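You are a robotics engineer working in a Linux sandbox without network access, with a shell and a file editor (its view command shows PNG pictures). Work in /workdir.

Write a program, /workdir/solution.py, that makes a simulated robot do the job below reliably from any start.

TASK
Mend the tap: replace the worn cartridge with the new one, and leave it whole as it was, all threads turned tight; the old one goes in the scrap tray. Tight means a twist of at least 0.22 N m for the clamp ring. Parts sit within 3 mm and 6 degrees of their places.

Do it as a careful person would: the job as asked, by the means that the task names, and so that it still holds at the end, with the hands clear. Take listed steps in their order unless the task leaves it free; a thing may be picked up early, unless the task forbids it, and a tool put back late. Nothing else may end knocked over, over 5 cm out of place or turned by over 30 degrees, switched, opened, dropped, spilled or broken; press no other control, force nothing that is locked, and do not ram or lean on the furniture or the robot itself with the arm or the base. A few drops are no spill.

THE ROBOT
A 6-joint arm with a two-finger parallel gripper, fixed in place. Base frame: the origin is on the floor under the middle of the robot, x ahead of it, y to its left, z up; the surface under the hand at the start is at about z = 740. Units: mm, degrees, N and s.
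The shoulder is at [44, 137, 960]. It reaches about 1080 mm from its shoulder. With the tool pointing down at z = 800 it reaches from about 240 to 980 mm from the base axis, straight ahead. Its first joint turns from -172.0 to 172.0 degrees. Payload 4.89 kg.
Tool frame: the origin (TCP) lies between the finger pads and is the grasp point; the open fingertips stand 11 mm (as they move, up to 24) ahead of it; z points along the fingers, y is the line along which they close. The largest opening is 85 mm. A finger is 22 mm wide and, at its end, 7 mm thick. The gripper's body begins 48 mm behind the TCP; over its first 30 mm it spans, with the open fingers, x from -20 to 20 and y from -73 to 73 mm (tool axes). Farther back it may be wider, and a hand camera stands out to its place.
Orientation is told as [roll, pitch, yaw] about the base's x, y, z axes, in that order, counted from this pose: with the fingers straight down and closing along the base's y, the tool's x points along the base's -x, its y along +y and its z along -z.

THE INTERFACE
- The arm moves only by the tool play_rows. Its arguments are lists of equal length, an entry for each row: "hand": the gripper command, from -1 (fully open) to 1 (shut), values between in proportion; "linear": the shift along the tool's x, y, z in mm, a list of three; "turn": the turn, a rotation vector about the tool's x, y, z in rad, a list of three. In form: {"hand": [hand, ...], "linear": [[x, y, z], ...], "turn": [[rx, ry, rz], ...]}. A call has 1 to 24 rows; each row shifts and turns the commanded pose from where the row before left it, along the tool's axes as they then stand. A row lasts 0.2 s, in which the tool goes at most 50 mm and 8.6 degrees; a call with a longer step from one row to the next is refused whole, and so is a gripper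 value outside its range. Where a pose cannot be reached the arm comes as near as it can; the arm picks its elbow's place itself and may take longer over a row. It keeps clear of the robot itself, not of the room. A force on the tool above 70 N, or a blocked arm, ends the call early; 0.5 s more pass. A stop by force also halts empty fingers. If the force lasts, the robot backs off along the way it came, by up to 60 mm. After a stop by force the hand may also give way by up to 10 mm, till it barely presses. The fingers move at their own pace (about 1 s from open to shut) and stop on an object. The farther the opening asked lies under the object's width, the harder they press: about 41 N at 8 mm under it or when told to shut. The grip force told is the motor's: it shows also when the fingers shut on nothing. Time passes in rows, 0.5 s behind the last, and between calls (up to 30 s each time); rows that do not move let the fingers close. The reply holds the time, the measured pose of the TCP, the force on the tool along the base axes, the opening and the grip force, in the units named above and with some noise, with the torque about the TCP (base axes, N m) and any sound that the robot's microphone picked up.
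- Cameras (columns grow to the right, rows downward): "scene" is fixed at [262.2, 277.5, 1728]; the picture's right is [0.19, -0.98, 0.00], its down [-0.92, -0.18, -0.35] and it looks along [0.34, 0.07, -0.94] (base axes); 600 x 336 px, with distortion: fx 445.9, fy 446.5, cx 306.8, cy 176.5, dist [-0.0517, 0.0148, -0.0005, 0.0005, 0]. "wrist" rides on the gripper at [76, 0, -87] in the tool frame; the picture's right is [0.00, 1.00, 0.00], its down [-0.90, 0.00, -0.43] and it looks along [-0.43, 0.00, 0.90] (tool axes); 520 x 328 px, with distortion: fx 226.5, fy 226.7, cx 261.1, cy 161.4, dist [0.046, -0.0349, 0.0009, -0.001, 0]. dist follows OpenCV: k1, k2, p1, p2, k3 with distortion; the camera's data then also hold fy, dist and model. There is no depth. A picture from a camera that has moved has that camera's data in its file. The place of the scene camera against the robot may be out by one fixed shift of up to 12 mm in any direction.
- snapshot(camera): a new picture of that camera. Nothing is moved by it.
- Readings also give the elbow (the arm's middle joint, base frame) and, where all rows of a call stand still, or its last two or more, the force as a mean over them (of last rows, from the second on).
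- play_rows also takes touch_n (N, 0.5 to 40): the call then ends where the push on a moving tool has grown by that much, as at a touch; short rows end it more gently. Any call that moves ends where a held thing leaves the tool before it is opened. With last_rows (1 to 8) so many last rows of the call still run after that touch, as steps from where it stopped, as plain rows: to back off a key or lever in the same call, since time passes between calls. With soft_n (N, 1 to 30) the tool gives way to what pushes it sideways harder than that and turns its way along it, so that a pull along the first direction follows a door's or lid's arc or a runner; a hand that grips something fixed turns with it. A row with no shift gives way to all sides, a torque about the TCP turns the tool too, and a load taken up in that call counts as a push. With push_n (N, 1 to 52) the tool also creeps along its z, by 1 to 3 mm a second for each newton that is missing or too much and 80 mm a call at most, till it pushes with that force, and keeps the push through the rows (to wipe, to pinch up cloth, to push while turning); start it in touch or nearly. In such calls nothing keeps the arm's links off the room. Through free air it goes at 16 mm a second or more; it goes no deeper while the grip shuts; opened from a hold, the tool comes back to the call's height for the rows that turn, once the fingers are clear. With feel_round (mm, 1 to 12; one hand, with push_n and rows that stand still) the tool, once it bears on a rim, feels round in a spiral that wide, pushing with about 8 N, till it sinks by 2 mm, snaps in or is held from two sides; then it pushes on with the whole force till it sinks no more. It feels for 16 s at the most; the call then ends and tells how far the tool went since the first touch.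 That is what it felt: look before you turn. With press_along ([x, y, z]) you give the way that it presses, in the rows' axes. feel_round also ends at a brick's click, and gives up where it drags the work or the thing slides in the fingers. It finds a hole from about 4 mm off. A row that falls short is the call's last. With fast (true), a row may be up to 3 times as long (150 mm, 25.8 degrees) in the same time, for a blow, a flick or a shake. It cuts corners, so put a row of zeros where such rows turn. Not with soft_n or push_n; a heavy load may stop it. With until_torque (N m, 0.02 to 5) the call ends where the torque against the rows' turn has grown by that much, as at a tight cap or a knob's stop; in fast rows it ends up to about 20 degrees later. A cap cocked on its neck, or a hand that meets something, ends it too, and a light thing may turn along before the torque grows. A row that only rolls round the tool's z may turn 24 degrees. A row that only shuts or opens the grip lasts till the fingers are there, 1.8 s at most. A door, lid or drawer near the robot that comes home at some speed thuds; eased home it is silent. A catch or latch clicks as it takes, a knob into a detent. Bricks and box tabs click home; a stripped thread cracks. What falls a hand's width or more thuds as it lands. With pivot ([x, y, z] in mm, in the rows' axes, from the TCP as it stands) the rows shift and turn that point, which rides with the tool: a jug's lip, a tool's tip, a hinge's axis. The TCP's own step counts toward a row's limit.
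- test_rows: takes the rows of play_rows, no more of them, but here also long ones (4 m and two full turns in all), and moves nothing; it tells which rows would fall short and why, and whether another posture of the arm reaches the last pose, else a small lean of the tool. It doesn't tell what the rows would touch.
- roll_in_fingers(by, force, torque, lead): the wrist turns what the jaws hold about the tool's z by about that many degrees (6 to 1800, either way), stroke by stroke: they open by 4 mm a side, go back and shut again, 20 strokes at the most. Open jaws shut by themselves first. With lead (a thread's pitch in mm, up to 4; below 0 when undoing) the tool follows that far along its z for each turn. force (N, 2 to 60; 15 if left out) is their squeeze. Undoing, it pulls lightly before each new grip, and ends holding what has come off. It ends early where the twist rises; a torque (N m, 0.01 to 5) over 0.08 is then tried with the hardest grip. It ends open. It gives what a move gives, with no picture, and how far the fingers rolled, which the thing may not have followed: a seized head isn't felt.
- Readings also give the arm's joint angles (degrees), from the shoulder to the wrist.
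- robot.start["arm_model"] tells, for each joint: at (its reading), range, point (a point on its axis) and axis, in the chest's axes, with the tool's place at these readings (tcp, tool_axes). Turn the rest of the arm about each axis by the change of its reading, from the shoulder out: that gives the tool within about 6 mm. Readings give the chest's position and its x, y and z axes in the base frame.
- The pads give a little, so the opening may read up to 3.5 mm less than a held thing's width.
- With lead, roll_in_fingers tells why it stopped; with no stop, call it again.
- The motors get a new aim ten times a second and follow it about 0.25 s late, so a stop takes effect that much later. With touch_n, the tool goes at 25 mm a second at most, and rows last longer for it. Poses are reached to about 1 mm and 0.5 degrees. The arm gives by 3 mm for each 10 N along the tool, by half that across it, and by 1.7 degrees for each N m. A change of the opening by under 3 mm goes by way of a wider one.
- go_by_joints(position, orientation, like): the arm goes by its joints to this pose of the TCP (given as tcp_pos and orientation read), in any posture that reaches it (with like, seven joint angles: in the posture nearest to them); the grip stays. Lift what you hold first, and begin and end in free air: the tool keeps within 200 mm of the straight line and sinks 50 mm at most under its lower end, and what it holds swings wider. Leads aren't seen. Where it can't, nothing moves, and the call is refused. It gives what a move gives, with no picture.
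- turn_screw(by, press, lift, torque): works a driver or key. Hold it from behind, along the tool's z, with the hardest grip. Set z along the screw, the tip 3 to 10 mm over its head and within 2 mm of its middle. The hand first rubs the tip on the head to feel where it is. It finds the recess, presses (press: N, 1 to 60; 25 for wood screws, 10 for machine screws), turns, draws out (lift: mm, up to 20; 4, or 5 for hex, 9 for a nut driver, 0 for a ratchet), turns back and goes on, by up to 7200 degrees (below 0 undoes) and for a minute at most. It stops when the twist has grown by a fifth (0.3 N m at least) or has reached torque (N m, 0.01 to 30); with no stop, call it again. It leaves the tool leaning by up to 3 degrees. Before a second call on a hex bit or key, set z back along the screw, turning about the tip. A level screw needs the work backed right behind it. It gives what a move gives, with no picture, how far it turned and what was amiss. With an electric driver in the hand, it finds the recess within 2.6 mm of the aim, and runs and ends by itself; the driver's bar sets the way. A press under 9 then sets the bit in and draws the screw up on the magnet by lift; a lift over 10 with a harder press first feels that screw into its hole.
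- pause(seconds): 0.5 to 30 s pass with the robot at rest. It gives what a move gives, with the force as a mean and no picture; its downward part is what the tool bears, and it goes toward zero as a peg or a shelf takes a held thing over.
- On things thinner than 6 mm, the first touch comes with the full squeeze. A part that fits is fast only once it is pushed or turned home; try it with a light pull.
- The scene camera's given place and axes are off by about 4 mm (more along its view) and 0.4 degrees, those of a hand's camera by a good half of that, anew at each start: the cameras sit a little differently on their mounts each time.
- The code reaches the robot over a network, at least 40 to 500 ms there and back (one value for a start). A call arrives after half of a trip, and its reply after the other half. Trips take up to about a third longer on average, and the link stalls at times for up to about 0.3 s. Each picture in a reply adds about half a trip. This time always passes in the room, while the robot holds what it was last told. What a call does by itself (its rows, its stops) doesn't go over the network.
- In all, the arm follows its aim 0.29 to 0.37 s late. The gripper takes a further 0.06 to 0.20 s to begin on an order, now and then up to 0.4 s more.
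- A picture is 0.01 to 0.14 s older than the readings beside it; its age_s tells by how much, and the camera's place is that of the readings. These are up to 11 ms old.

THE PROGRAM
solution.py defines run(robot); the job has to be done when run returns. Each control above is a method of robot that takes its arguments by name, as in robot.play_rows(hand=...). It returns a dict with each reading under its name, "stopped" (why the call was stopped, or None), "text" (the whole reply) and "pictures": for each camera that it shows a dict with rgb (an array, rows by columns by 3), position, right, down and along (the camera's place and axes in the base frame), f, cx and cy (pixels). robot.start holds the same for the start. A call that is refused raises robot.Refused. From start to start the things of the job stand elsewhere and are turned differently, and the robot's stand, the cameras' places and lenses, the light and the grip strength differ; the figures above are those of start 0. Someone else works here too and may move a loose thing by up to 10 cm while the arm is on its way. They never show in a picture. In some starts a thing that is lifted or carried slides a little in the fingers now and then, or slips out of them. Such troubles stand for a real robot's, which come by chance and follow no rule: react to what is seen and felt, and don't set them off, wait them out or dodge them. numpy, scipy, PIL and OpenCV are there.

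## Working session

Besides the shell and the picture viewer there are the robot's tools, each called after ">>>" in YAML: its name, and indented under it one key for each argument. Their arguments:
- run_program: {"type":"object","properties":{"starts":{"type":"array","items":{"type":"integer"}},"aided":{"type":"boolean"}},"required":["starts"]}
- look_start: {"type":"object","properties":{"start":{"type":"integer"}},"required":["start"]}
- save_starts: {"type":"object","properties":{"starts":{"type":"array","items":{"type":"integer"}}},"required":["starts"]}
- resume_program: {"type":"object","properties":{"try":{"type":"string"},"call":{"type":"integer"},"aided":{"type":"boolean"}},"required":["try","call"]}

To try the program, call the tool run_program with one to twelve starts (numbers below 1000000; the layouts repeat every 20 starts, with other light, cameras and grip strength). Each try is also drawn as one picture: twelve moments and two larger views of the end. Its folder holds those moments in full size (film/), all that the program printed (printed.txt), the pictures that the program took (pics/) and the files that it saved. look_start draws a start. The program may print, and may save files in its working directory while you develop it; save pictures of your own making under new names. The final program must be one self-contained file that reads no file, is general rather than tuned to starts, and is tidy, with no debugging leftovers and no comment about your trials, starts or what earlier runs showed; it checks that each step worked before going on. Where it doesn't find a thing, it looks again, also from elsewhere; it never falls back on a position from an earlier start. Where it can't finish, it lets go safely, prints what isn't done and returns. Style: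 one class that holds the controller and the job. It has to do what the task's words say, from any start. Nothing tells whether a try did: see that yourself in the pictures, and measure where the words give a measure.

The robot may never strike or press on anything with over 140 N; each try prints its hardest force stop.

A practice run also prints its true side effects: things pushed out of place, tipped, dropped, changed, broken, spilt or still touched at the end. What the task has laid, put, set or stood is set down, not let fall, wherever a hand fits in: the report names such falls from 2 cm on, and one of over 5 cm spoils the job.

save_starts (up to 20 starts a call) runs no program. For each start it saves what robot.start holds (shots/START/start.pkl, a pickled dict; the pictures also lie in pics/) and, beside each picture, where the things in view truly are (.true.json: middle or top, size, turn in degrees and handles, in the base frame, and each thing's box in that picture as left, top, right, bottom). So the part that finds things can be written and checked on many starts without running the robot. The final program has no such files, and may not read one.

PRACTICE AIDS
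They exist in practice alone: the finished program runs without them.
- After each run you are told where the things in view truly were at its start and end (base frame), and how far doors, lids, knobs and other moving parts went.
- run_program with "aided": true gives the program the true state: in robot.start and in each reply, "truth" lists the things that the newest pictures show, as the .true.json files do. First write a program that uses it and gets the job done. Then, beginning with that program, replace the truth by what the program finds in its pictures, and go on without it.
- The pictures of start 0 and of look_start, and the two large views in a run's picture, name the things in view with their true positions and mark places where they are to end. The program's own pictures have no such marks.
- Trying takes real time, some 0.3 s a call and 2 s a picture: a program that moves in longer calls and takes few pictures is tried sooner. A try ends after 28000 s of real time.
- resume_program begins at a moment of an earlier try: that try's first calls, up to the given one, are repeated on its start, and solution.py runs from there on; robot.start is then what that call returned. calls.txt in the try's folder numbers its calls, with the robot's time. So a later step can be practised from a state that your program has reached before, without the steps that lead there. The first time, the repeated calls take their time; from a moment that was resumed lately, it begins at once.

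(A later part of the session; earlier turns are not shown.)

```bash
cd /workdir; cut -c1-210 runs/017_start0/log.txt | grep -v search | sed -n '1,400p' | awk 'NR>20' | cut -c1-190 | head -210
```

```text
      #29 picture 10 wrist [('new ca', [17.9, -197.0, 32.7], -26.0, 0), ('dome c', [0.1, 0.0, 96.7], -90.0, 0), ('tap le', [-33.9, 0.1, 133.7], -90.0, 0)]
      #31 10  t 38.0 [-19.5 219.4 341.1] [0.3, -0.1, 0.1] F [-0.1, 0.1, -0.9] Tz 0.0 w 85.4 0.2 
      #32 picture 11 wrist [('new ca', [17.9, -197.0, 32.7], -26.0, 0), ('dome c', [0.1, 0.0, 96.7], -90.0, 0), ('tap le', [-33.9, 0.1, 133.7], -90.0, 0)]
  tap [579.9 450.  740.3] 0.04848905188809941 {'tray': 'upright 0.87 [  17.1 -311.6    0. ] yaw 89.9 tilt 0', 'new': 'upright 0.77 [  17.8 -197.6    0. ] yaw -0.0 tilt 0'}
>>>> Done: look over the table.
  locate lever
  located lever fitted 0.00 [  0.   0. 121.] yaw -0.0 tilt 0
      #33 9  t 46.0 [  0.5  -0.2 194.2] [-0.1, 0.0, 0.1] F [0.4, 0.6, -0.7] Tz 0.0 w 62.7 0.0 
      #34 11 {'touch_n': 7} t 49.0 [  0.3  -0.1 143.8] [-0.1, 0.1, 0.1] F [0.8, -0.1, -0.4] Tz -0.03 w 62.7 0.0 
      #35 1  t 51.2 [  0.2  -0.1 143.8] [-0.1, 0.1, 0.1] F [0.3, 0.0, 0.5] Tz 0.01 w 42.0 15.7 
      #36 1  t 52.4 [  0.2  -0.1 143.8] [-0.1, 0.1, 0.1] F [0.6, 0.5, 0.7] Tz -0.01 w 42.0 39.1 
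      #37 3  t 53.8 [  0.5   0.1 149.6] [-0.1, 0.0, 0.1] F [0.3, 0.7, -1.3] Tz 0.01 w 42.0 39.5 ['heard: pop']
      #38 1  t 55.4 [  0.4   0.  150.3] [-0.1, 0.0, 0.1] F [-0.3, -0.5, -1.6] Tz 0.02 w 42.0 16.9 
      #39 6  t 57.4 [ -0.    0.  179.3] [-0.1, 0.0, 0.1] F [-0.7, 0.3, 0.0] Tz 0.0 w 42.0 17.7 
      #40 3  t 58.7 [ -0.1  -0.  189.8] [-0.1, 0.0, 0.1] F [-0.2, 0.7, -0.8] Tz -0.01 w 42.0 17.5 
      #41 picture 12 wrist [('new ca', [17.9, -197.0, 32.7], -26.0, 0), ('dome c', [0.1, 0.0, 96.7], -90.0, 0), ('tap le', [-33.9, 0.1, 179.7], -90.0, 0)]
    choose 29 of 150 room 28
      #43 9  t 62.8 [-140.9  -59.9  189.5] [-0.1, -0.1, 30.1] F [-1.1, 0.3, -1.4] Tz -0.01 w 42.0 17.4 
      #44 8  t 65.2 [-139.6  -60.4   67.7] [-0.1, -0.1, 30.1] F [0.6, 0.4, -1.4] Tz -0.02 w 42.0 17.3 
      #45 15 {'touch_n': 4} t 68.7 [-139.9  -59.4   22.3] [-0.1, -0.1, 30.1] F [-0.5, -0.9, 0.3] Tz 0.05 w 42.0 17.6 ['stopped in row 14: TOUCH']
      #46 1  t 69.6 [-139.9  -59.4   22.3] [-0.1, -0.1, 30.1] F [-0.4, 0.2, 0.1] Tz -0.01 w 42.0 17.4 
      #47 1  t 71.0 [-139.9  -59.5   22.4] [-0.1, -0.1, 30.1] F [0.4, -0.2, -0.1] Tz 0.0 w 58.6 0.1 
      #48 6  t 73.0 [-140.   -59.7   67.2] [-0.1, -0.1, 30.1] F [-0.1, -0.2, 1.0] Tz 0.01 w 58.6 0.1 
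  locate lever
   inspect lever upright 0.00 [-139.8  -59.4   -0.7] yaw 30.1 tilt 0
      #50 6  t 75.0 [-140.   -59.8  190.5] [0.1, 0.0, 30.1] F [0.1, -0.2, -0.2] Tz -0.01 w 58.6 0.0 
      #51 picture 13 wrist [('new ca', [17.9, -197.0, 32.7], -26.0, 0), ('dome c', [0.1, 0.0, 96.7], -90.0, 0), ('tap le', [-169.0, -76.8, 12.7], -60.0, 0), ('worn c', [0.1, 0.0, 100.7], -90
   -> upright 0.73 [-139.9  -60.1    0. ] yaw 30.2 tilt 0
  located lever upright 0.73 [-139.9  -60.1    0. ] yaw 30.2 tilt 0
>>>> Done: take off the lever.
  locate dome
  located dome fitted 0.00 [ 0.  0. 80.] yaw -0.0 tilt 0
      #52 7  t 77.5 [  0.7  -1.7 189.2] [0.1, 0.3, 0.1] F [-0.1, 0.0, -0.3] Tz -0.02 w 76.2 0.0 
      #53 4  t 79.1 [  0.4  -0.5 157.1] [0.1, 0.3, 0.2] F [-0.8, 0.5, 0.3] Tz -0.01 w 76.2 0.0 
      #54 10 {'touch_n': 7} t 81.9 [  0.3  -0.6 106.6] [0.2, 0.0, -0.2] F [-0.2, -0.4, -0.6] Tz 0.02 w 76.2 0.0 
      #55 1  t 83.9 [  0.3   0.  106.9] [0.3, 0.0, -0.2] F [0.2, 2.9, -0.8] Tz -0.02 w 56.0 15.3 
      #56 1  t 85.1 [  0.3   0.  107. ] [0.3, -0.1, -0.2] F [-0.1, 3.9, 0.1] Tz 0.01 w 56.0 39.2 
      #57 3  t 86.4 [  0.2  -0.1 112.8] [-0.2, -0.2, -0.2] F [-0.3, 0.1, 0.1] Tz 0.02 w 56.0 38.7 ['heard: pop']
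      #58 1  t 88.1 [  0.2   0.  112.7] [-0.2, -0.1, -0.2] F [0.4, -1.0, -0.5] Tz -0.03 w 56.0 13.5 
      #59 6  t 90.0 [ -0.3  -0.2 143.4] [-0.2, -0.1, -0.2] F [0.2, -0.4, -0.2] Tz -0.03 w 55.7 13.0 
      #60 5  t 91.8 [ -0.1  -0.1 189.7] [-0.2, -0.1, -0.2] F [-0.1, 0.7, 0.7] Tz 0.01 w 55.7 13.5 
      #61 picture 14 wrist [('new ca', [17.9, -197.0, 32.7], -26.0, 0), ('clamp ', [0.1, 0.0, 95.7], -90.0, 0), ('dome c', [0.1, 0.0, 178.7], -85.0, 0), ('tap le', [-169.0, -76.8, 12.7], -60
    choose 12 of 150 room 30
      #63 14  t 96.4 [ -79.6 -120.   190.1] [0.0, -0.1, 90.1] F [0.8, 0.9, 0.2] Tz -0.01 w 55.7 12.9 
      #64 7  t 98.5 [ -80.1 -120.4   71.5] [0.0, -0.1, 90.1] F [0.2, 0.5, -0.5] Tz -0.01 w 55.7 13.6 
      #65 15 {'touch_n': 4} t 102.0 [ -79.5 -119.9   26.9] [0.0, -0.1, 90.1] F [-0.4, 0.2, -0.9] Tz 0.02 w 55.7 13.6 ['stopped in row 14: TOUCH']
      #66 1  t 102.9 [ -79.5 -119.8   27.2] [0.0, -0.1, 90.1] F [-0.5, 0.6, -1.1] Tz 0.0 w 55.7 13.2 
      #67 1  t 104.3 [ -79.4 -119.8   27.2] [0.0, -0.1, 90.1] F [0.5, -0.7, -0.7] Tz -0.03 w 71.9 0.1 
      #68 6  t 106.2 [ -79.8 -120.6   71.8] [0.0, -0.1, 90.1] F [-0.3, -0.7, 0.0] Tz 0.0 w 71.9 0.0 
  locate dome
   inspect dome upright 0.00 [ -79.5 -119.8   -0.1] yaw 90.1 tilt 0
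      #70 6  t 108.3 [ -80.  -119.7  189.8] [0.0, -0.1, 90.1] F [0.7, 0.2, 0.5] Tz -0.02 w 71.9 0.1 
      #71 12  t 111.5 [ -79.6 -120.5  189.9] [-0.1, -0.2, 0.3] F [0.0, 0.0, 0.0] Tz 0.0 w 71.9 0.0 
      #72 picture 15 wrist [('new ca', [17.9, -197.0, 32.7], -26.0, 0), ('clamp ', [0.1, 0.0, 95.7], -90.0, 0), ('dome c', [-80.0, -119.9, 15.7], 5.0, 0), ('tap le', [-169.0, -76.8, 12.7], -
   -> upright 0.79 [ -79.7 -119.9    0. ] yaw 90.1 tilt 0
  located dome upright 0.79 [ -79.7 -119.9    0. ] yaw 90.1 tilt 0
>>>> Done: take off the dome cover.
  locate ring
  located ring fitted 0.00 [ 0.  0. 84.] yaw -0.0 tilt 0
      #73 18  t 116.2 [ -0.7  -0.1 189.3] [0.0, -0.1, -122.0] F [0.2, -0.2, -0.4] Tz 0.0 w 69.4 0.0 
      #74 4  t 117.8 [ -0.2  -0.1 157.9] [0.0, -0.1, -121.9] F [-0.2, -0.1, 0.8] Tz 0.01 w 69.4 0.0 
      #75 10 {'touch_n': 7} t 120.6 [ -0.   -0.4 107.5] [0.0, -0.1, -121.9] F [-0.6, 0.4, -0.1] Tz -0.03 w 69.4 0.1 
      #76 1  t 122.6 [ -0.1  -0.3 107.7] [0.0, -0.1, -121.9] F [-1.0, 0.1, -0.2] Tz -0.05 w 48.6 16.1 
      #77 1  t 123.8 [ -0.1  -0.3 107.7] [0.0, -0.1, -122.0] F [-0.3, -0.7, -0.1] Tz -0.06 w 48.6 39.5 
      #78 15  t 127.5 [ -0.2  -0.1 108.8] [0.0, -0.1, 178.0] F [1.7, 0.9, 0.1] Tz -0.04 w 48.6 38.8 
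      #79 1  t 128.9 [ -0.2  -0.1 108.8] [0.0, -0.1, 178.0] F [-0.3, 0.3, 0.0] Tz -0.02 w 59.6 0.0 
      #80 14  t 132.4 [ -0.8  -0.2 109.3] [0.0, 0.0, -122.3] F [0.7, 0.9, -0.2] Tz -0.01 w 59.6 0.1 
      #81 1  t 133.4 [ -0.8  -0.2 109.4] [0.0, 0.0, -122.2] F [0.5, 0.0, 0.2] Tz -0.02 w 59.6 0.1 
      #82 1  t 135.6 [ -0.   -0.4 109.2] [0.0, 0.0, -122.1] F [-1.7, 0.8, 0.9] Tz 0.03 w 48.7 39.3 
      #83 15  t 139.4 [ -0.2  -0.  110.5] [0.0, -0.2, 177.8] F [-0.5, -0.2, 0.7] Tz -0.06 w 48.7 39.8 
      #84 1  t 141.2 [ -0.2  -0.  110.5] [0.0, -0.2, 177.8] F [0.5, -0.5, 0.5] Tz -0.03 w 60.0 0.0 
      #85 14  t 144.8 [ -0.2   0.3 111. ] [-0.1, -0.1, -122.1] F [0.7, -0.3, -0.3] Tz 0.02 w 60.0 0.0 
      #86 1  t 145.8 [ -0.2   0.3 111.1] [-0.1, -0.1, -121.9] F [-0.5, 0.3, 0.6] Tz 0.02 w 60.0 0.1 
      #87 1  t 148.0 [ -0.    0.  111.2] [-0.1, -0.1, -121.9] F [1.0, -0.5, -0.1] Tz 0.01 w 48.6 39.3 
      #88 15  t 151.8 [ -0.1  -0.  112.7] [0.0, -0.1, 177.8] F [-0.3, -0.5, -0.5] Tz -0.01 w 48.6 39.8 
      #89 1  t 152.9 [ -0.1  -0.  112.7] [0.0, -0.1, 178.3] F [-0.1, -0.3, -0.6] Tz -0.01 w 59.9 0.0 
      #90 14  t 156.5 [ -0.   -0.3 112.5] [0.1, -0.1, -122.4] F [0.4, 0.3, 0.0] Tz 0.01 w 59.9 0.0 
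      #91 1  t 157.5 [  0.2  -0.1 111.7] [0.1, -0.1, -122.3] F [-0.9, -0.3, 1.2] Tz 0.03 w 59.9 0.0 
      #92 1  t 159.5 [  0.2  -0.1 111.8] [0.1, -0.1, -122.0] F [-0.2, -0.5, -0.7] Tz 0.01 w 48.4 39.2 
      #93 15  t 163.3 [  0.2  -0.2 112.5] [-0.1, 0.2, 178.1] F [-0.8, -0.7, -1.4] Tz 0.02 w 48.4 39.8 
      #94 3  t 164.6 [  0.2   0.1 119.1] [-0.1, 0.1, 178.1] F [-0.8, -0.2, -0.5] Tz -0.02 w 48.4 39.5 
      #95 3  t 166.0 [  0.2   0.1 119.1] [-0.1, 0.1, 178.1] F [0.1, 0.5, -0.3] Tz 0.01 w 48.4 39.7 
      #96 1  t 167.6 [  0.2   0.1 118.8] [-0.1, 0.1, 178.1] F [-0.7, -0.4, -0.3] Tz 0.01 w 48.4 13.9 
      #97 6  t 169.6 [  0.3  -0.2 148.8] [-0.1, 0.1, 178.1] F [-0.3, -0.8, 0.0] Tz 0.01 w 48.4 13.7 
      #98 5  t 171.4 [  0.3  -0.1 190.5] [-0.1, 0.1, 178.1] F [-0.4, 0.0, -0.7] Tz 0.0 w 48.4 13.1 
      #99 picture 16 wrist [('new ca', [17.9, -197.0, 32.7], -26.0, 0), ('clamp ', [0.1, 0.0, 175.7], 33.0, 0), ('dome c', [-80.0, -119.9, 15.7], 5.0, 0), ('tap le', [-169.0, -76.8, 12.7], -
    choose 37 of 150 room 26
      #101 24  t 178.4 [-142.4   17.8  190.8] [-0.1, 0.3, -6.6] F [-0.2, 0.1, 0.0] Tz 0.01 w 48.4 12.6 
      #102 3  t 179.7 [-160.5   20.   189.9] [-0.1, 0.2, -29.9] F [0.5, -0.1, -1.4] Tz -0.01 w 48.4 13.1 
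      #103 8  t 182.1 [-159.6   19.    68.7] [0.0, -0.1, -29.9] F [0.5, 0.5, -0.7] Tz -0.06 w 48.4 13.7 
      #104 15 {'touch_n': 4} t 185.4 [-160.2   19.8   25.8] [0.0, -0.1, -29.9] F [0.3, 1.2, 0.9] Tz 0.0 w 48.4 13.0 ['stopped in row 14: TOUCH']
      #105 1  t 186.4 [-160.2   19.8   25.8] [0.0, -0.1, -29.9] F [0.1, -0.7, 1.0] Tz -0.02 w 48.4 13.1 
      #106 1  t 187.8 [-160.2   19.8   25.8] [0.0, -0.1, -29.9] F [-0.1, 1.3, -0.5] Tz 0.01 w 65.2 0.1 
      #107 6  t 189.8 [-160.    19.5   71.2] [0.0, -0.1, -29.9] F [1.2, 0.2, 0.0] Tz -0.02 w 65.2 0.0 
  locate ring
   inspect ring upright 0.00 [-160.2   19.8    1.8] yaw -29.9 tilt 0
      #109 6  t 191.9 [-159.6   19.9  190. ] [0.0, -0.1, -29.9] F [0.0, 0.2, 1.0] Tz 0.02 w 65.2 0.1 
      #110 4  t 193.5 [-159.6   19.9  189.9] [0.0, -0.1, -0.1] F [0.4, -0.6, -0.6] Tz 0.01 w 65.2 0.1 
      #111 picture 17 wrist [('new ca', [17.9, -197.0, 32.7], -26.0, 0), ('clamp ', [-159.9, 20.2, 11.7], -175.0, 0), ('dome c', [-80.0, -119.9, 15.7], 5.0, 0), ('tap le', [-169.0, -76.8, 12
   -> upright 0.92 [-161.1   19.5    0. ] yaw -29.9 tilt 0
  located ring upright 0.92 [-161.1   19.5    0. ] yaw -29.9 tilt 0
>>>> Done: take off the clamp ring.
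  locate worn
  located worn fitted 0.00 [ 0.  0. 68.] yaw -0.0 tilt 0
      #112 7  t 196.1 [ -0.2   0.3 189.3] [0.0, 0.0, -0.2] F [0.6, 0.4, 0.5] Tz -0.04 w 44.3 0.0 
      #113 3  t 197.5 [ -0.3   0.2 180.5] [0.0, -0.1, -0.2] F [-0.2, -1.0, -0.2] Tz -0.02 w 44.3 0.0 
      #114 11 {'touch_n': 7} t 200.4 [  0.6   0.3 129.8] [0.0, 0.0, 0.3] F [0.3, -0.5, 0.4] Tz -0.03 w 44.3 0.0 
      #115 1  t 202.7 [  0.6   0.3 130. ] [0.0, -0.1, 0.3] F [-0.3, -0.4, 0.1] Tz 0.01 w 24.0 15.1 
      #116 1  t 203.8 [  0.6   0.3 130. ] [0.0, -0.1, 0.3] F [-0.1, 0.4, 0.2] Tz -0.02 w 24.0 38.8 
      #117 3  t 205.2 [ -0.1  -0.2 135.9] [0.1, -0.1, 0.3] F [0.3, -0.5, -1.4] Tz -0.01 w 24.0 38.6 
      #118 1  t 206.8 [ -0.   -0.2 135.7] [0.0, -0.1, -0.2] F [-0.8, 0.1, -0.9] Tz 0.0 w 24.0 13.3 
      #119 6  t 208.8 [  0.1  -0.2 165.3] [0.0, -0.1, -0.2] F [-0.4, 0.2, -0.3] Tz 0.0 w 24.0 14.2 
  locate tray
   inspect tray upright 0.87 [  17.1 -311.6    0. ] yaw 89.9 tilt 0
      #121 4  t 210.5 [ -0.4   0.1 189.8] [0.0, -0.1, -0.2] F [-0.3, -0.2, -0.2] Tz -0.03 w 24.0 13.8 
      #122 14  t 214.1 [  18.  -311.6  189.6] [0.2, 0.3, 0.3] F [-0.3, 0.3, -0.3] Tz 0.03 w 24.0 13.5 
      #123 picture 18 wrist [('new ca', [17.9, -197.0, 32.7], -26.0, 0), ('dome c', [-80.0, -119.9, 15.7], 5.0, 0), ('tap le', [-169.0, -76.8, 12.7], -60.0, 0), ('worn c', [17.8, -311.0, 159
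   -> upright 0.79 [  15.8 -309.9    0. ] yaw 89.7 tilt 0
  located tray upright 0.79 [  15.8 -309.9    0. ] yaw 89.7 tilt 0
    choose 0 of 21 room 33
      #125 1  t 215.8 [  16.4 -309.6  189.4] [0.2, 0.3, 0.3] F [0.6, -0.5, -1.3] Tz 0.0 w 24.0 14.1 
      #126 6  t 217.7 [  16.3 -310.1  107.8] [-0.2, -0.1, -0.2] F [0.9, 0.2, -0.3] Tz -0.01 w 24.0 14.3 
      #127 15 {'touch_n': 4} t 221.0 [  15.9 -310.3   65.9] [-0.2, -0.2, -0.2] F [0.0, -0.1, 0.7] Tz -0.02 w 24.0 14.7 ['stopped in row 13: TOUCH']
      #128 1  t 222.0 [  15.8 -310.3   65.9] [-0.2, -0.1, -0.2] F [1.1, 0.4, -0.3] Tz 0.0 w 24.0 13.9 
      #129 1  t 223.4 [  15.8 -310.3   65.9] [-0.2, -0.1, -0.2] F [0.3, -0.4, 1.0] Tz 0.0 w 40.1 0.1 
      #130 5  t 225.1 [  16.3 -309.3  111. ] [-0.2, -0.1, -0.2] F [-0.6, -0.1, 0.4] Tz -0.02 w 40.1 0.1 
>>>> Done: put the worn cartridge in the scrap tray.
  locate new
   inspect new upright 0.77 [  17.8 -197.6    0. ] yaw -0.0 tilt 0
      #132 5  t 227.1 [  16.1 -310.2  190.2] [-0.2, -0.1, -0.2] F [0.3, -0.1, 0.2] Tz -0.02 w 40.1 0.0 
      #133 6  t 229.0 [  17.8 -197.8  190.5] [0.1, 0.1, 0.3] F [-0.4, 0.6, 0.7] Tz 0.01 w 40.1 0.1 
      #134 picture 19 wrist [('new ca', [17.9, -197.0, 32.7], -26.0, 0), ('dome c', [-80.0, -119.9, 15.7], 5.0, 0), ('tap le', [-169.0, -76.8, 12.7], -60.0, 0), ('worn c', [14.8, -310.0, 36.
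   -> upright 0.74 [  17.  -196.9    0. ] yaw -0.0 tilt 0
  located new upright 0.74 [  17.  -196.9    0. ] yaw -0.0 tilt 0
    choose 0 of 12 room 23
      #136 5  t 231.4 [  17.2 -196.7  108.1] [0.1, 0.1, 0.3] F [0.6, -0.8, -0.3] Tz 0.03 w 40.1 0.1 
      #137 picture 20 wrist [('new ca', [17.9, -197.0, 32.7], -26.0, 0), ('dome c', [-80.0, -119.9, 15.7], 5.0, 0), ('tap le', [-169.0, -76.8, 12.7], -60.0, 0), ('worn c', [14.8, -310.0, 36.
     refine new 1  0.78 [  17.3 -197.     0. ] yaw -0.0 tilt 0 px 0.3
      #138 10 {'touch_n': 7} t 234.7 [  16.4 -197.    62.2] [0.1, 0.1, 0.3] F [0.1, 0.2, 0.7] Tz 0.02 w 40.1 0.1 
      #139 1  t 236.7 [  16.4 -197.    62.3] [0.1, 0.1, 0.3] F [0.0, -1.2, -0.4] Tz -0.01 w 23.9 15.8 
      #140 5  t 238.5 [  16.6 -196.6   87.1] [0.1, 0.1, -0.2] F [-0.1, -0.3, -0.1] Tz 0.03 w 23.9 15.7 
      #141 7  t 240.7 [  16.8 -196.9  189.7] [0.1, 0.1, -0.2] F [-0.4, 0.5, -1.1] Tz 0.01 w 23.9 16.0 
      #142 10  t 243.4 [ -0.3   0.4 190.8] [0.1, 0.1, -0.2] F [0.9, -0.3, 0.0] Tz 0.0 w 23.9 15.1 
      #143 picture 21 wrist [('new ca', [1.1, 0.0, 160.7], -27.0, 0), ('clamp ', [-159.9, 20.2, 11.7], -175.0, 0), ('dome c', [-80.0, -119.9, 15.7], 5.0, 0), ('tap le', [-169.0, -76.8, 12.7]
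     refine new 1  0.78 [  2.    0.4 126.9] yaw -0.3 tilt 1 px 1.2
      #144 4  t 245.6 [  0.9   0.4 168.5] [0.1, 0.0, 0.3] F [0.7, 0.9, -0.1] Tz 0.01 w 23.9 15.4 
      #145 14 {'touch_n': 5} t 249.3 [ -0.    0.  130.8] [0.1, 0.0, 0.3] F [-0.7, -0.4, 0.1] Tz 0.03 w 23.9 15.3 ['stopped in row 14: TOUCH']
      #146 1  t 250.7 [ -0.    0.  130.9] [0.1, 0.0, 0.3] F [0.5, 0.5, -0.3] Tz -0.03 w 23.9 39.1 
      #147 5 {'push_n': 8} t 252.5 [ -0.1   0.1 130.8] [0.1, -0.2, 0.3] F [-1.1, -0.6, 6.0] Tz 0.03 w 23.9 39.3 
      #148 5 {'push_n': 18} t 254.3 [ -0.2   0.3 130.6] [0.0, -0.2, 0.3] F [-8.0, -3.3, 19.3] Tz 0.03 w 23.9 39.5 
      #149 1  t 255.2 [ -0.2  -0.  130.7] [0.3, -0.1, 0.3] F [-1.5, 0.9, 4.7] Tz -0.02 w 23.9 39.2 
      #150 1  t 257.0 [ -0.2  -0.  130.7] [0.2, 0.0, 0.3] F [0.5, 0.4, 0.6] Tz 0.0 w 39.5 0.0 
      #151 6  t 259.2 [ -0.6   0.2 172.7] [0.2, 0.0, 0.3] F [0.7, 0.4, 0.6] Tz 0.01 w 39.5 0.0 
      #153 3  t 260.7 [ -0.   -0.9 189. ] [0.2, 0.0, -0.2] F [-0.1, -0.5, 0.0] Tz 0.01 w 39.5 0.1 
      #154 picture 22 wrist [('new ca', [0.1, 0.0, 100.7], -27.0, 0), ('clamp ', [-159.9, 20.2, 11.7], -175.0, 0), ('dome c', [-80.0, -119.9, 15.7], 5.0, 0), ('tap le', [-169.0, -76.8, 12.7]
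     refine new 1  0.74 [ 0.  0. 67.] yaw -0.0 tilt 0 px 0.5
   on_tap new fitted 0.74 [ 0.  0. 67.] yaw -0.0 tilt 0
>>>> Done: fit the new cartridge.
  locate ring
   inspect ring upright 0.92 [-161.1   19.5    0. ] yaw -29.9 tilt 0
      #156 7  t 263.4 [-161.6   20.1  189.2] [-0.3, 0.0, -0.2] F [0.3, -0.4, -0.6] Tz -0.03 w 39.5 0.1 
      #157 picture 23 wrist [('new ca', [0.1, 0.0, 100.7], -27.0, 0), ('clamp ', [-159.9, 20.2, 11.7], -175.0, 0), ('dome c', [-80.0, -119.9, 15.7], 5.0, 0), ('tap le', [-169.0, -76.8, 12.7]
   -> upright 0.91 [-161.4   20.     0. ] yaw -29.9 tilt 0
  located ring upright 0.91 [-161.4   20.     0. ] yaw -29.9 tilt 0
    choose 2 of 12 room 27
      #159 4  t 265.7 [-161.5   20.   189.2] [-0.4, 0.0, -30.2] F [-0.8, 0.3, -0.2] Tz 0.01 w 65.7 0.0 
      #160 6  t 267.6 [-161.9   19.9   67.7] [0.1, 0.0, -30.2] F [0.0, 0.7, -0.5] Tz 0.01 w 65.7 0.0 
      #161 picture 24 wrist [('new ca', [0.1, 0.0, 100.7], -27.0, 0), ('clamp ', [-159.9, 20.2, 11.7], -175.0, 0), ('dome c', [-80.0, -119.9, 15.7], 5.0, 0), ('tap le', [-169.0, -76.8, 12.7]
     refine ring 1  0.86 [-161.3   20.2    0. ] yaw -29.9 tilt 0 px 0.4
      #162 9 {'touch_n': 7} t 270.6 [-161.6   20.7   23.1] [0.1, 0.0, -30.2] F [0.8, 0.0, -0.6] Tz 0.0 w 65.7 0.0 
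      #163 1  t 272.7 [-161.6   20.7   23.1] [0.0, 0.0, -30.2] F [0.7, -0.4, -0.4] Tz 0.01 w 48.8 12.1 
      #164 5  t 274.5 [-161.9   20.3   48.7] [0.0, 0.0, -29.7] F [-0.5, -0.1, -1.4] Tz -0.04 w 48.8 11.9 
      #165 8  t 276.9 [-162.    20.2  188.9] [0.0, 0.0, -29.7] F [0.1, 0.1, -0.6] Tz 0.01 w 48.8 11.9 
      #166 24  t 282.4 [-11.8   1.  188.8] [0.1, 0.0, 161.9] F [0.8, 0.1, -1.3] Tz -0.01 w 48.8 11.6 
      #167 4  t 284.0 [  0.9  -0.3 189.5] [0.2, -0.1, 177.6] F [-0.4, -0.6, -0.7] Tz -0.02 w 48.8 11.8 
      #168 picture 25 wrist [('new ca', [0.1, 0.0, 100.7], -27.0, 0), ('clamp ', [-0.9, 0.1, 177.7], 33.0, 0), ('dome c', [-80.0, -119.9, 15.7], 5.0, 0), ('tap le', [-169.0, -76.8, 12.7], -6
     refine ring 1  0.83 [ -1.3   0.  166. ] yaw 177.6 tilt 3 px 3.1
      #169 4  t 286.0 [ -0.   -0.1 150.1] [0.2, -0.1, 177.6] F [0.5, 0.3, -0.9] Tz -0.01 w 48.8 11.6 
      #170 14 {'touch_n': 5} t 289.8 [  1.3   0.  111.5] [0.1, 0.1, 178.1] F [2.9, 0.8, 0.1] Tz 0.01 w 48.8 12.2 ['stopped in row 14: TOUCH']
      #171 1  t 291.2 [  1.3   0.  111.6] [0.1, 0.2, 178.1] F [3.4, 1.1, 0.0] Tz 0.03 w 48.8 39.1 
      #172 5 {'push_n': 8} t 292.9 [  1.3   0.  111.5] [0.1, 0.2, 178.1] F [2.9, 0.8, 6.7] Tz -0.04 w 48.8 39.6 
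      #173 1  t 293.9 [  1.3   0.  111.6] [0.1, 0.2, 178.1] F [3.5, 0.7, 5.0] Tz 0.03 w 48.8 39.3 
      #174 24 {'until_torque': 0.3} t 299.5 [  1.    1.  110.2] [0.0, 0.2, -121.9] F [1.5, 2.5, 8.9] Tz 0.05 w 48.8 38.8 
      #175 1  t 301.7 [  1.    1.  110.2] [0.0, 0.2, -122.0] F [-0.1, -0.6, -0.6] Tz 0.04 w 60.9 0.0 
      #176 14  t 305.2 [  0.1  -0.2 106.2] [0.2, -0.2, 178.0] F [0.9, -0.6, 0.0] Tz -0.01 w 60.9 0.1 
      #177 1  t 306.2 [ -1.2  -0.1 109.4] [0.2, -0.2, 177.9] F [0.2, 0.5, 0.0] Tz 0.0 w 60.9 0.1 
      #178 1  t 308.2 [ -1.1   0.2 109.7] [0.0, 0.1, 177.9] F [-1.0, -0.5, -0.3] Tz -0.01 w 48.7 40.0 
      #179 24 {'until_torque': 0.3} t 313.8 [ -0.6  -0.6 108.5] [0.1, -0.1, -121.9] F [-0.6, -3.5, 3.7] Tz 0.04 w 48.7 39.7 
      #180 1  t 315.6 [ -0.6  -0.7 108.5] [0.1, -0.1, -122.0] F [0.6, 0.0, -0.4] Tz -0.02 w 60.1 0.1 
      #181 14  t 319.1 [ -0.6  -0.7 106.4] [-0.3, 0.2, 178.0] F [0.7, -0.3, -0.5] Tz 0.02 w 60.1 0.0 
      #182 1  t 320.1 [ -0.5  -0.7 108.9] [-0.4, 0.2, 177.9] F [-0.6, -0.6, -0.7] Tz 0.0 w 60.1 0.1 
      #183 1  t 322.3 [ -0.2   0.2 108.7] [-0.1, 0.0, 177.9] F [-1.3, 0.0, 1.2] Tz 0.03 w 48.8 39.5 
      #184 24 {'until_torque': 0.3} t 327.9 [ -0.2  -0.2 107.3] [0.0, -0.2, -122.1] F [-0.5, 0.8, 2.6] Tz 0.0 w 48.8 39.7 
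      #185 1  t 329.3 [ -0.2  -0.1 106.3] [0.0, -0.2, -122.2] F [-0.5, 0.0, -0.6] Tz 0.0 w 60.0 0.1 
      #186 14  t 332.9 [ -0.2  -0.  106.4] [0.2, -0.2, 178.3] F [0.9, 0.4, -0.1] Tz 0.02 w 60.0 0.0 
      #187 1  t 333.8 [ -0.1  -0.1 108.4] [0.2, -0.2, 178.2] F [-0.4, -0.3, 0.0] Tz -0.03 w 60.0 0.1 
      #188 1  t 336.1 [ -0.    0.  108.7] [0.1, 0.1, 178.3] F [0.6, 0.5, 0.8] Tz 0.02 w 48.4 39.8 
      #189 24 {'until_torque': 0.3} t 341.6 [ -0.    0.1 108.4] [0.0, 0.1, 117.9] F [-2.3, -1.5, 1.0] Tz 0.01 w 48.4 40.0 
      #190 24 {'until_torque': 0.3} t 347.2 [  0.2   0.1 108.1] [-0.1, 0.1, 58.1] F [2.0, 0.6, 0.0] Tz 0.02 w 48.4 39.7 
      #191 24 {'until_torque': 0.3} t 352.8 [  0.4   0.  107.7] [0.0, 0.1, -1.7] F [1.7, 1.6, -0.1] Tz 0.08 w 48.4 40.3 
      #192 24 {'until_torque': 0.3} t 355.2 [  0.4   0.  107.7] [-0.1, 0.1, -14.5] F [-2.6, -2.0, -0.3] Tz -0.25 w 48.4 39.8 ['stopped in row 6: the torque grew by the amount asked']
      #193 1  t 356.4 [  0.6   0.  107.9] [0.0, 0.0, -14.1] F [0.4, 0.7, 0.4] Tz -0.02 w 60.6 0.1 
      #194 2  t 357.6 [  0.5   0.  107.9] [0.0, 0.0, 30.9] F [0.3, 0.9, 0.0] Tz 0.01 w 60.6 0.1 
      #195 1  t 358.6 [ -0.8  -0.  107.8] [0.1, 0.0, 30.9] F [-0.1, 0.1, 0.1] Tz -0.01 w 60.6 0.2 
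      #196 1  t 360.9 [ -0.7  -0.3 107.8] [0.0, 0.0, 31.0] F [-0.1, 2.2, -0.1] Tz 0.24 w 47.9 40.1 
      #197 24 {'until_torque': 0.45} t 364.6 [ -0.8  -0.1 107.5] [-0.1, 0.1, 22.1] F [-0.1, 1.9, -0.6] Tz 0.25 w 48.2 40.2 ['stopped in row 11: the torque grew by the amount asked']
      #198 1  t 365.9 [ -0.8  -0.1 107.5] [-0.1, 0.1, 22.2] F [-0.1, 0.5, 0.0] Tz -0.01 w 60.2 0.0 
      #199 1  t 366.9 [  0.4  -0.1 107.5] [-0.1, 0.1, 22.2] F [-0.3, -0.7, -0.7] Tz 0.01 w 60.2 0.0 
      #200 1  t 369.1 [  0.3   0.1 107.6] [-0.1, 0.0, 22.4] F [-0.1, -0.7, -0.3] Tz 0.21 w 48.6 39.9 
      #201 14 {'until_torque': 0.3} t 370.2 [  0.2   0.1 107.5] [-0.1, 0.0, 22.3] F [0.5, 0.8, -0.7] Tz -0.05 w 48.6 39.9 ['stopped in row 2: the torque grew by the amount asked']
```

View /workdir/runs/017_start0/film.png

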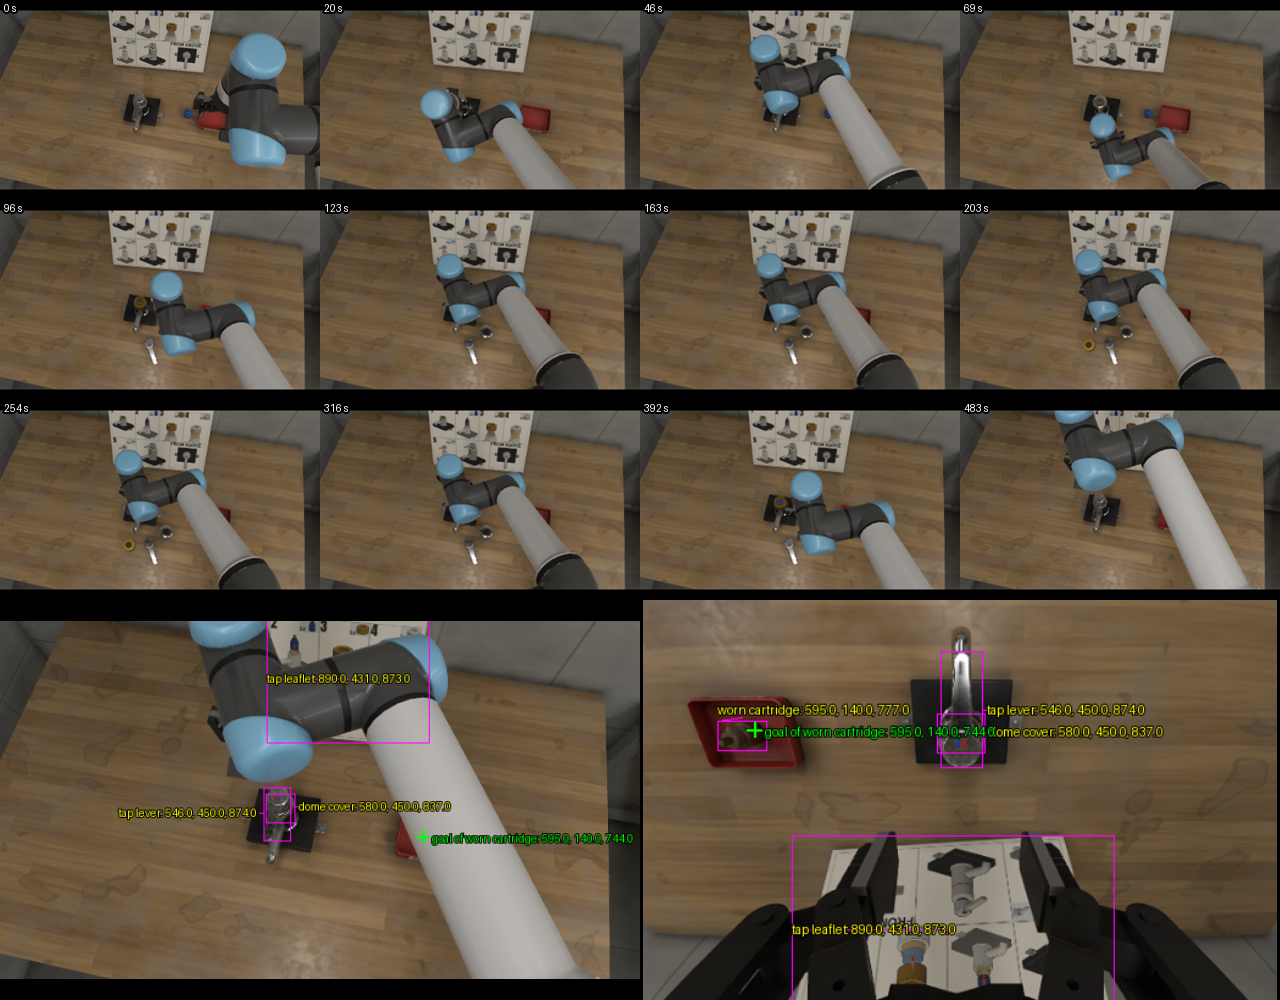

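```bash
cd /workdir; for f in runs/015_start*/log.txt; do grep -E "^(grip yaw|undone|until)" $f | sed -E 's/ T \[[^,]*, [^,]*, ([^]]*)\]/ Tz \1/' | awk '{printf "%s | ", $0} END {print ""}' | sed 's/yaw //g;s/until //g;s/True/T/g;s/False/F/g;s/ring/r/g' | cut -c1-520; done; echo; f=runs/017_start0/log.txt; sed -n '/#201 /,$p' $f | grep -vE "search|picture" | cut -c1-170 | grep -E "heard|push_n|refine|>>>>|on_tap|thread|end t|TOUCH"
```

```text
grip 0.1 Tz -0.13 40.2 F r -90.0 | undone 39.8 Tz -0.01 40.0 F r -50.0 | 0.1 3.8 Tz 0.08 40.4 T r -86.0 | 0.2 -3.3 Tz -0.17 39.9 T r -93.0 | 0.3 -5.5 Tz -0.1 40.1 T r -95.0 | 0.4 -7.5 Tz -0.09 39.9 T r -97.0 | 0.5 -9.8 Tz -0.42 39.6 T r -99.0 | 0.6 -22.2 Tz -0.65 37.8 T r -102.0 | 0.8 -24.7 Tz -0.28 37.4 T r -103.0 | 1 -28.6 Tz -0.08 36.9 T r -106.0 | 1.3 -71.8 Tz 0.8 38.1 F r -106.0 | 
grip 0.0 Tz -0.05 13.6 F r -90.0 | undone 40.2 Tz -0.03 14.0 F r -50.0 | 0.1 1.5 Tz -0.11 13.8 T r -89.0 | 0.2 -2.7 Tz -0.21 13.3 T r -92.0 | 0.3 -17.5 Tz -0.06 11.8 T r -95.0 | 0.4 -61.7 Tz 0.21 11.9 F r -96.0 | 
grip 45.0 Tz -0.01 18.9 F r -45.0 | undone 85.1 Tz -0.05 19.4 F r -5.0 | 0.1 45.6 Tz -0.12 19.0 T r -44.0 | 0.2 41.6 Tz -0.23 19.0 T r -48.0 | 0.3 27.1 Tz -0.2 15.7 T r -51.0 | 0.4 23.4 Tz -0.1 17.5 T r -52.0 | 0.5 -0.7 Tz -0.18 17.4 T r -53.0 | 0.6 -44.5 Tz 0.35 16.7 F r -54.0 | 
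grip 0.0 Tz -0.07 39.3 F r -90.0 | undone 40.0 Tz 0.05 38.6 F r -50.0 | 0.1 0.7 Tz 0.08 39.2 T r -89.0 | 0.2 -2.4 Tz 0.09 38.8 T r -92.0 | 0.3 -5.4 Tz -0.22 39.2 T r -95.0 | 0.4 -8.0 Tz -0.08 39.1 T r -97.0 | 0.5 -9.8 Tz -0.39 38.8 T r -99.0 | 0.6 -11.6 Tz 0.15 39.0 T r -100.0 | 0.8 -24.7 Tz -0.52 36.5 T r -103.0 | 1 -28.5 Tz -0.05 36.8 T r -106.0 | 1.3 -71.4 Tz 0.57 37.8 F r -108.0 | 
grip 0.0 Tz -0.04 22.5 F r -90.0 | undone 40.1 Tz -0.06 23.2 F r -50.0 | 0.1 3.4 Tz -0.08 22.4 T r -86.0 | 0.2 -2.6 Tz -0.06 22.5 T r -92.0 | 0.3 -6.8 Tz -0.26 22.6 T r -96.0 | 0.4 -20.0 Tz -0.4 20.8 T r -98.0 | 0.5 -20.9 Tz -0.35 20.6 T r -99.0 | 0.6 -47.0 Tz -0.23 21.5 T r -100.0 | 0.8 -90.4 Tz 0.46 21.2 F r -101.0 | 
grip 0.0 Tz 0.05 27.4 F r -90.0 | undone 40.0 Tz 0.04 27.5 F r -50.0 | 0.1 0.8 Tz -0.07 27.5 T r -89.0 | 0.2 -2.4 Tz -0.09 27.7 T r -92.0 | 0.3 -5.8 Tz -0.25 27.9 T r -95.0 | 0.4 -18.6 Tz -0.05 25.7 T r -97.0 | 0.5 -20.5 Tz -0.06 25.5 T r -99.0 | 0.6 -22.6 Tz -0.19 25.3 T r -100.0 | 0.8 -66.5 Tz 0.45 26.0 F r -101.0 | 

  threaded 1101.2248
     refine ring 1  0.70 [ 0.   0.  84.4] yaw -0.0 tilt 0 px 0.2
   on_tap ring fitted 0.70 [ 0.   0.  84.4] yaw -0.0 tilt 0
>>>> Done: fit the clamp ring.
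     refine dome 1  0.74 [ -79.5 -120.6    0. ] yaw 90.1 tilt 0 px 0.5
     refine dome 1  0.71 [ -0.7  -0.3 164. ] yaw -0.1 tilt 1 px 1.2
      #222 14 {'touch_n': 5} t 400.8 [ -0.    0.1 107. ] [0.1, 0.2, 0.0] F [0.2, 1.0, 0.1] Tz 0.0 w 55.4 11.4 ['heard: snap', 'stopped in row 14: TOUCH']
      #224 5 {'push_n': 8} t 403.9 [ -0.    0.1 107.2] [0.1, 0.2, 0.0] F [-1.8, -0.7, 5.3] Tz 0.0 w 55.4 38.0 
      #225 5 {'push_n': 18} t 405.6 [ -0.    0.1 107. ] [0.1, 0.0, -0.1] F [-4.9, -2.8, 18.6] Tz -0.04 w 55.4 38.5 
     refine dome 1  0.72 [ 0.   0.  82.3] yaw -0.0 tilt 0 px 1.1
   on_tap dome fitted 0.72 [ 0.   0.  82.3] yaw -0.0 tilt 0
>>>> Done: fit the dome cover.
     refine lever 1  0.76 [-140.6  -60.4    0. ] yaw 30.5 tilt 0 px 1.5
     refine lever 1  0.76 [  6.7   1.6 160.6] yaw -0.4 tilt 2 px 9.0
>>>> Trying to fit the lever: the lever has slid in the fingers.
      #248 15 {'touch_n': 4} t 440.1 [-139.3  -60.6   22. ] [0.0, -0.1, 30.0] F [0.3, 0.1, -1.4] Tz 0.01 w 41.6 16.2 ['stopped in row 15: TOUCH']
     refine lever 1  0.75 [-138.6  -60.5    0. ] yaw 28.9 tilt 0 px 1.3
     refine lever 1  0.69 [  2.9   0.9 164.1] yaw -0.2 tilt 3 px 2.7
      #268 14 {'touch_n': 5} t 469.7 [ -0.4   0.2 154.9] [-0.1, 0.1, 0.1] F [-0.7, 0.1, -0.8] Tz 0.0 w 42.1 16.0 ['stopped in row 11: TOUCH']
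      #270 5 {'push_n': 8} t 472.6 [ -0.8   0.1 146.2] [-0.1, 0.2, 0.1] F [-3.1, -1.5, -0.1] Tz -0.02 w 42.1 39.3 
      #271 5 {'push_n': 18} t 474.4 [ -0.9   0.3 144.5] [-0.1, 0.0, 0.1] F [-5.7, -1.9, 16.3] Tz 0.02 w 42.1 39.8 ['heard: snap']
     refine lever 1  0.71 [  0.    0.  119.5] yaw -0.9 tilt 0 px 1.3
   on_tap lever fitted 0.71 [  0.    0.  119.5] yaw -0.9 tilt 0
>>>> Done: fit the lever.
>>>> The tap is mended.
```

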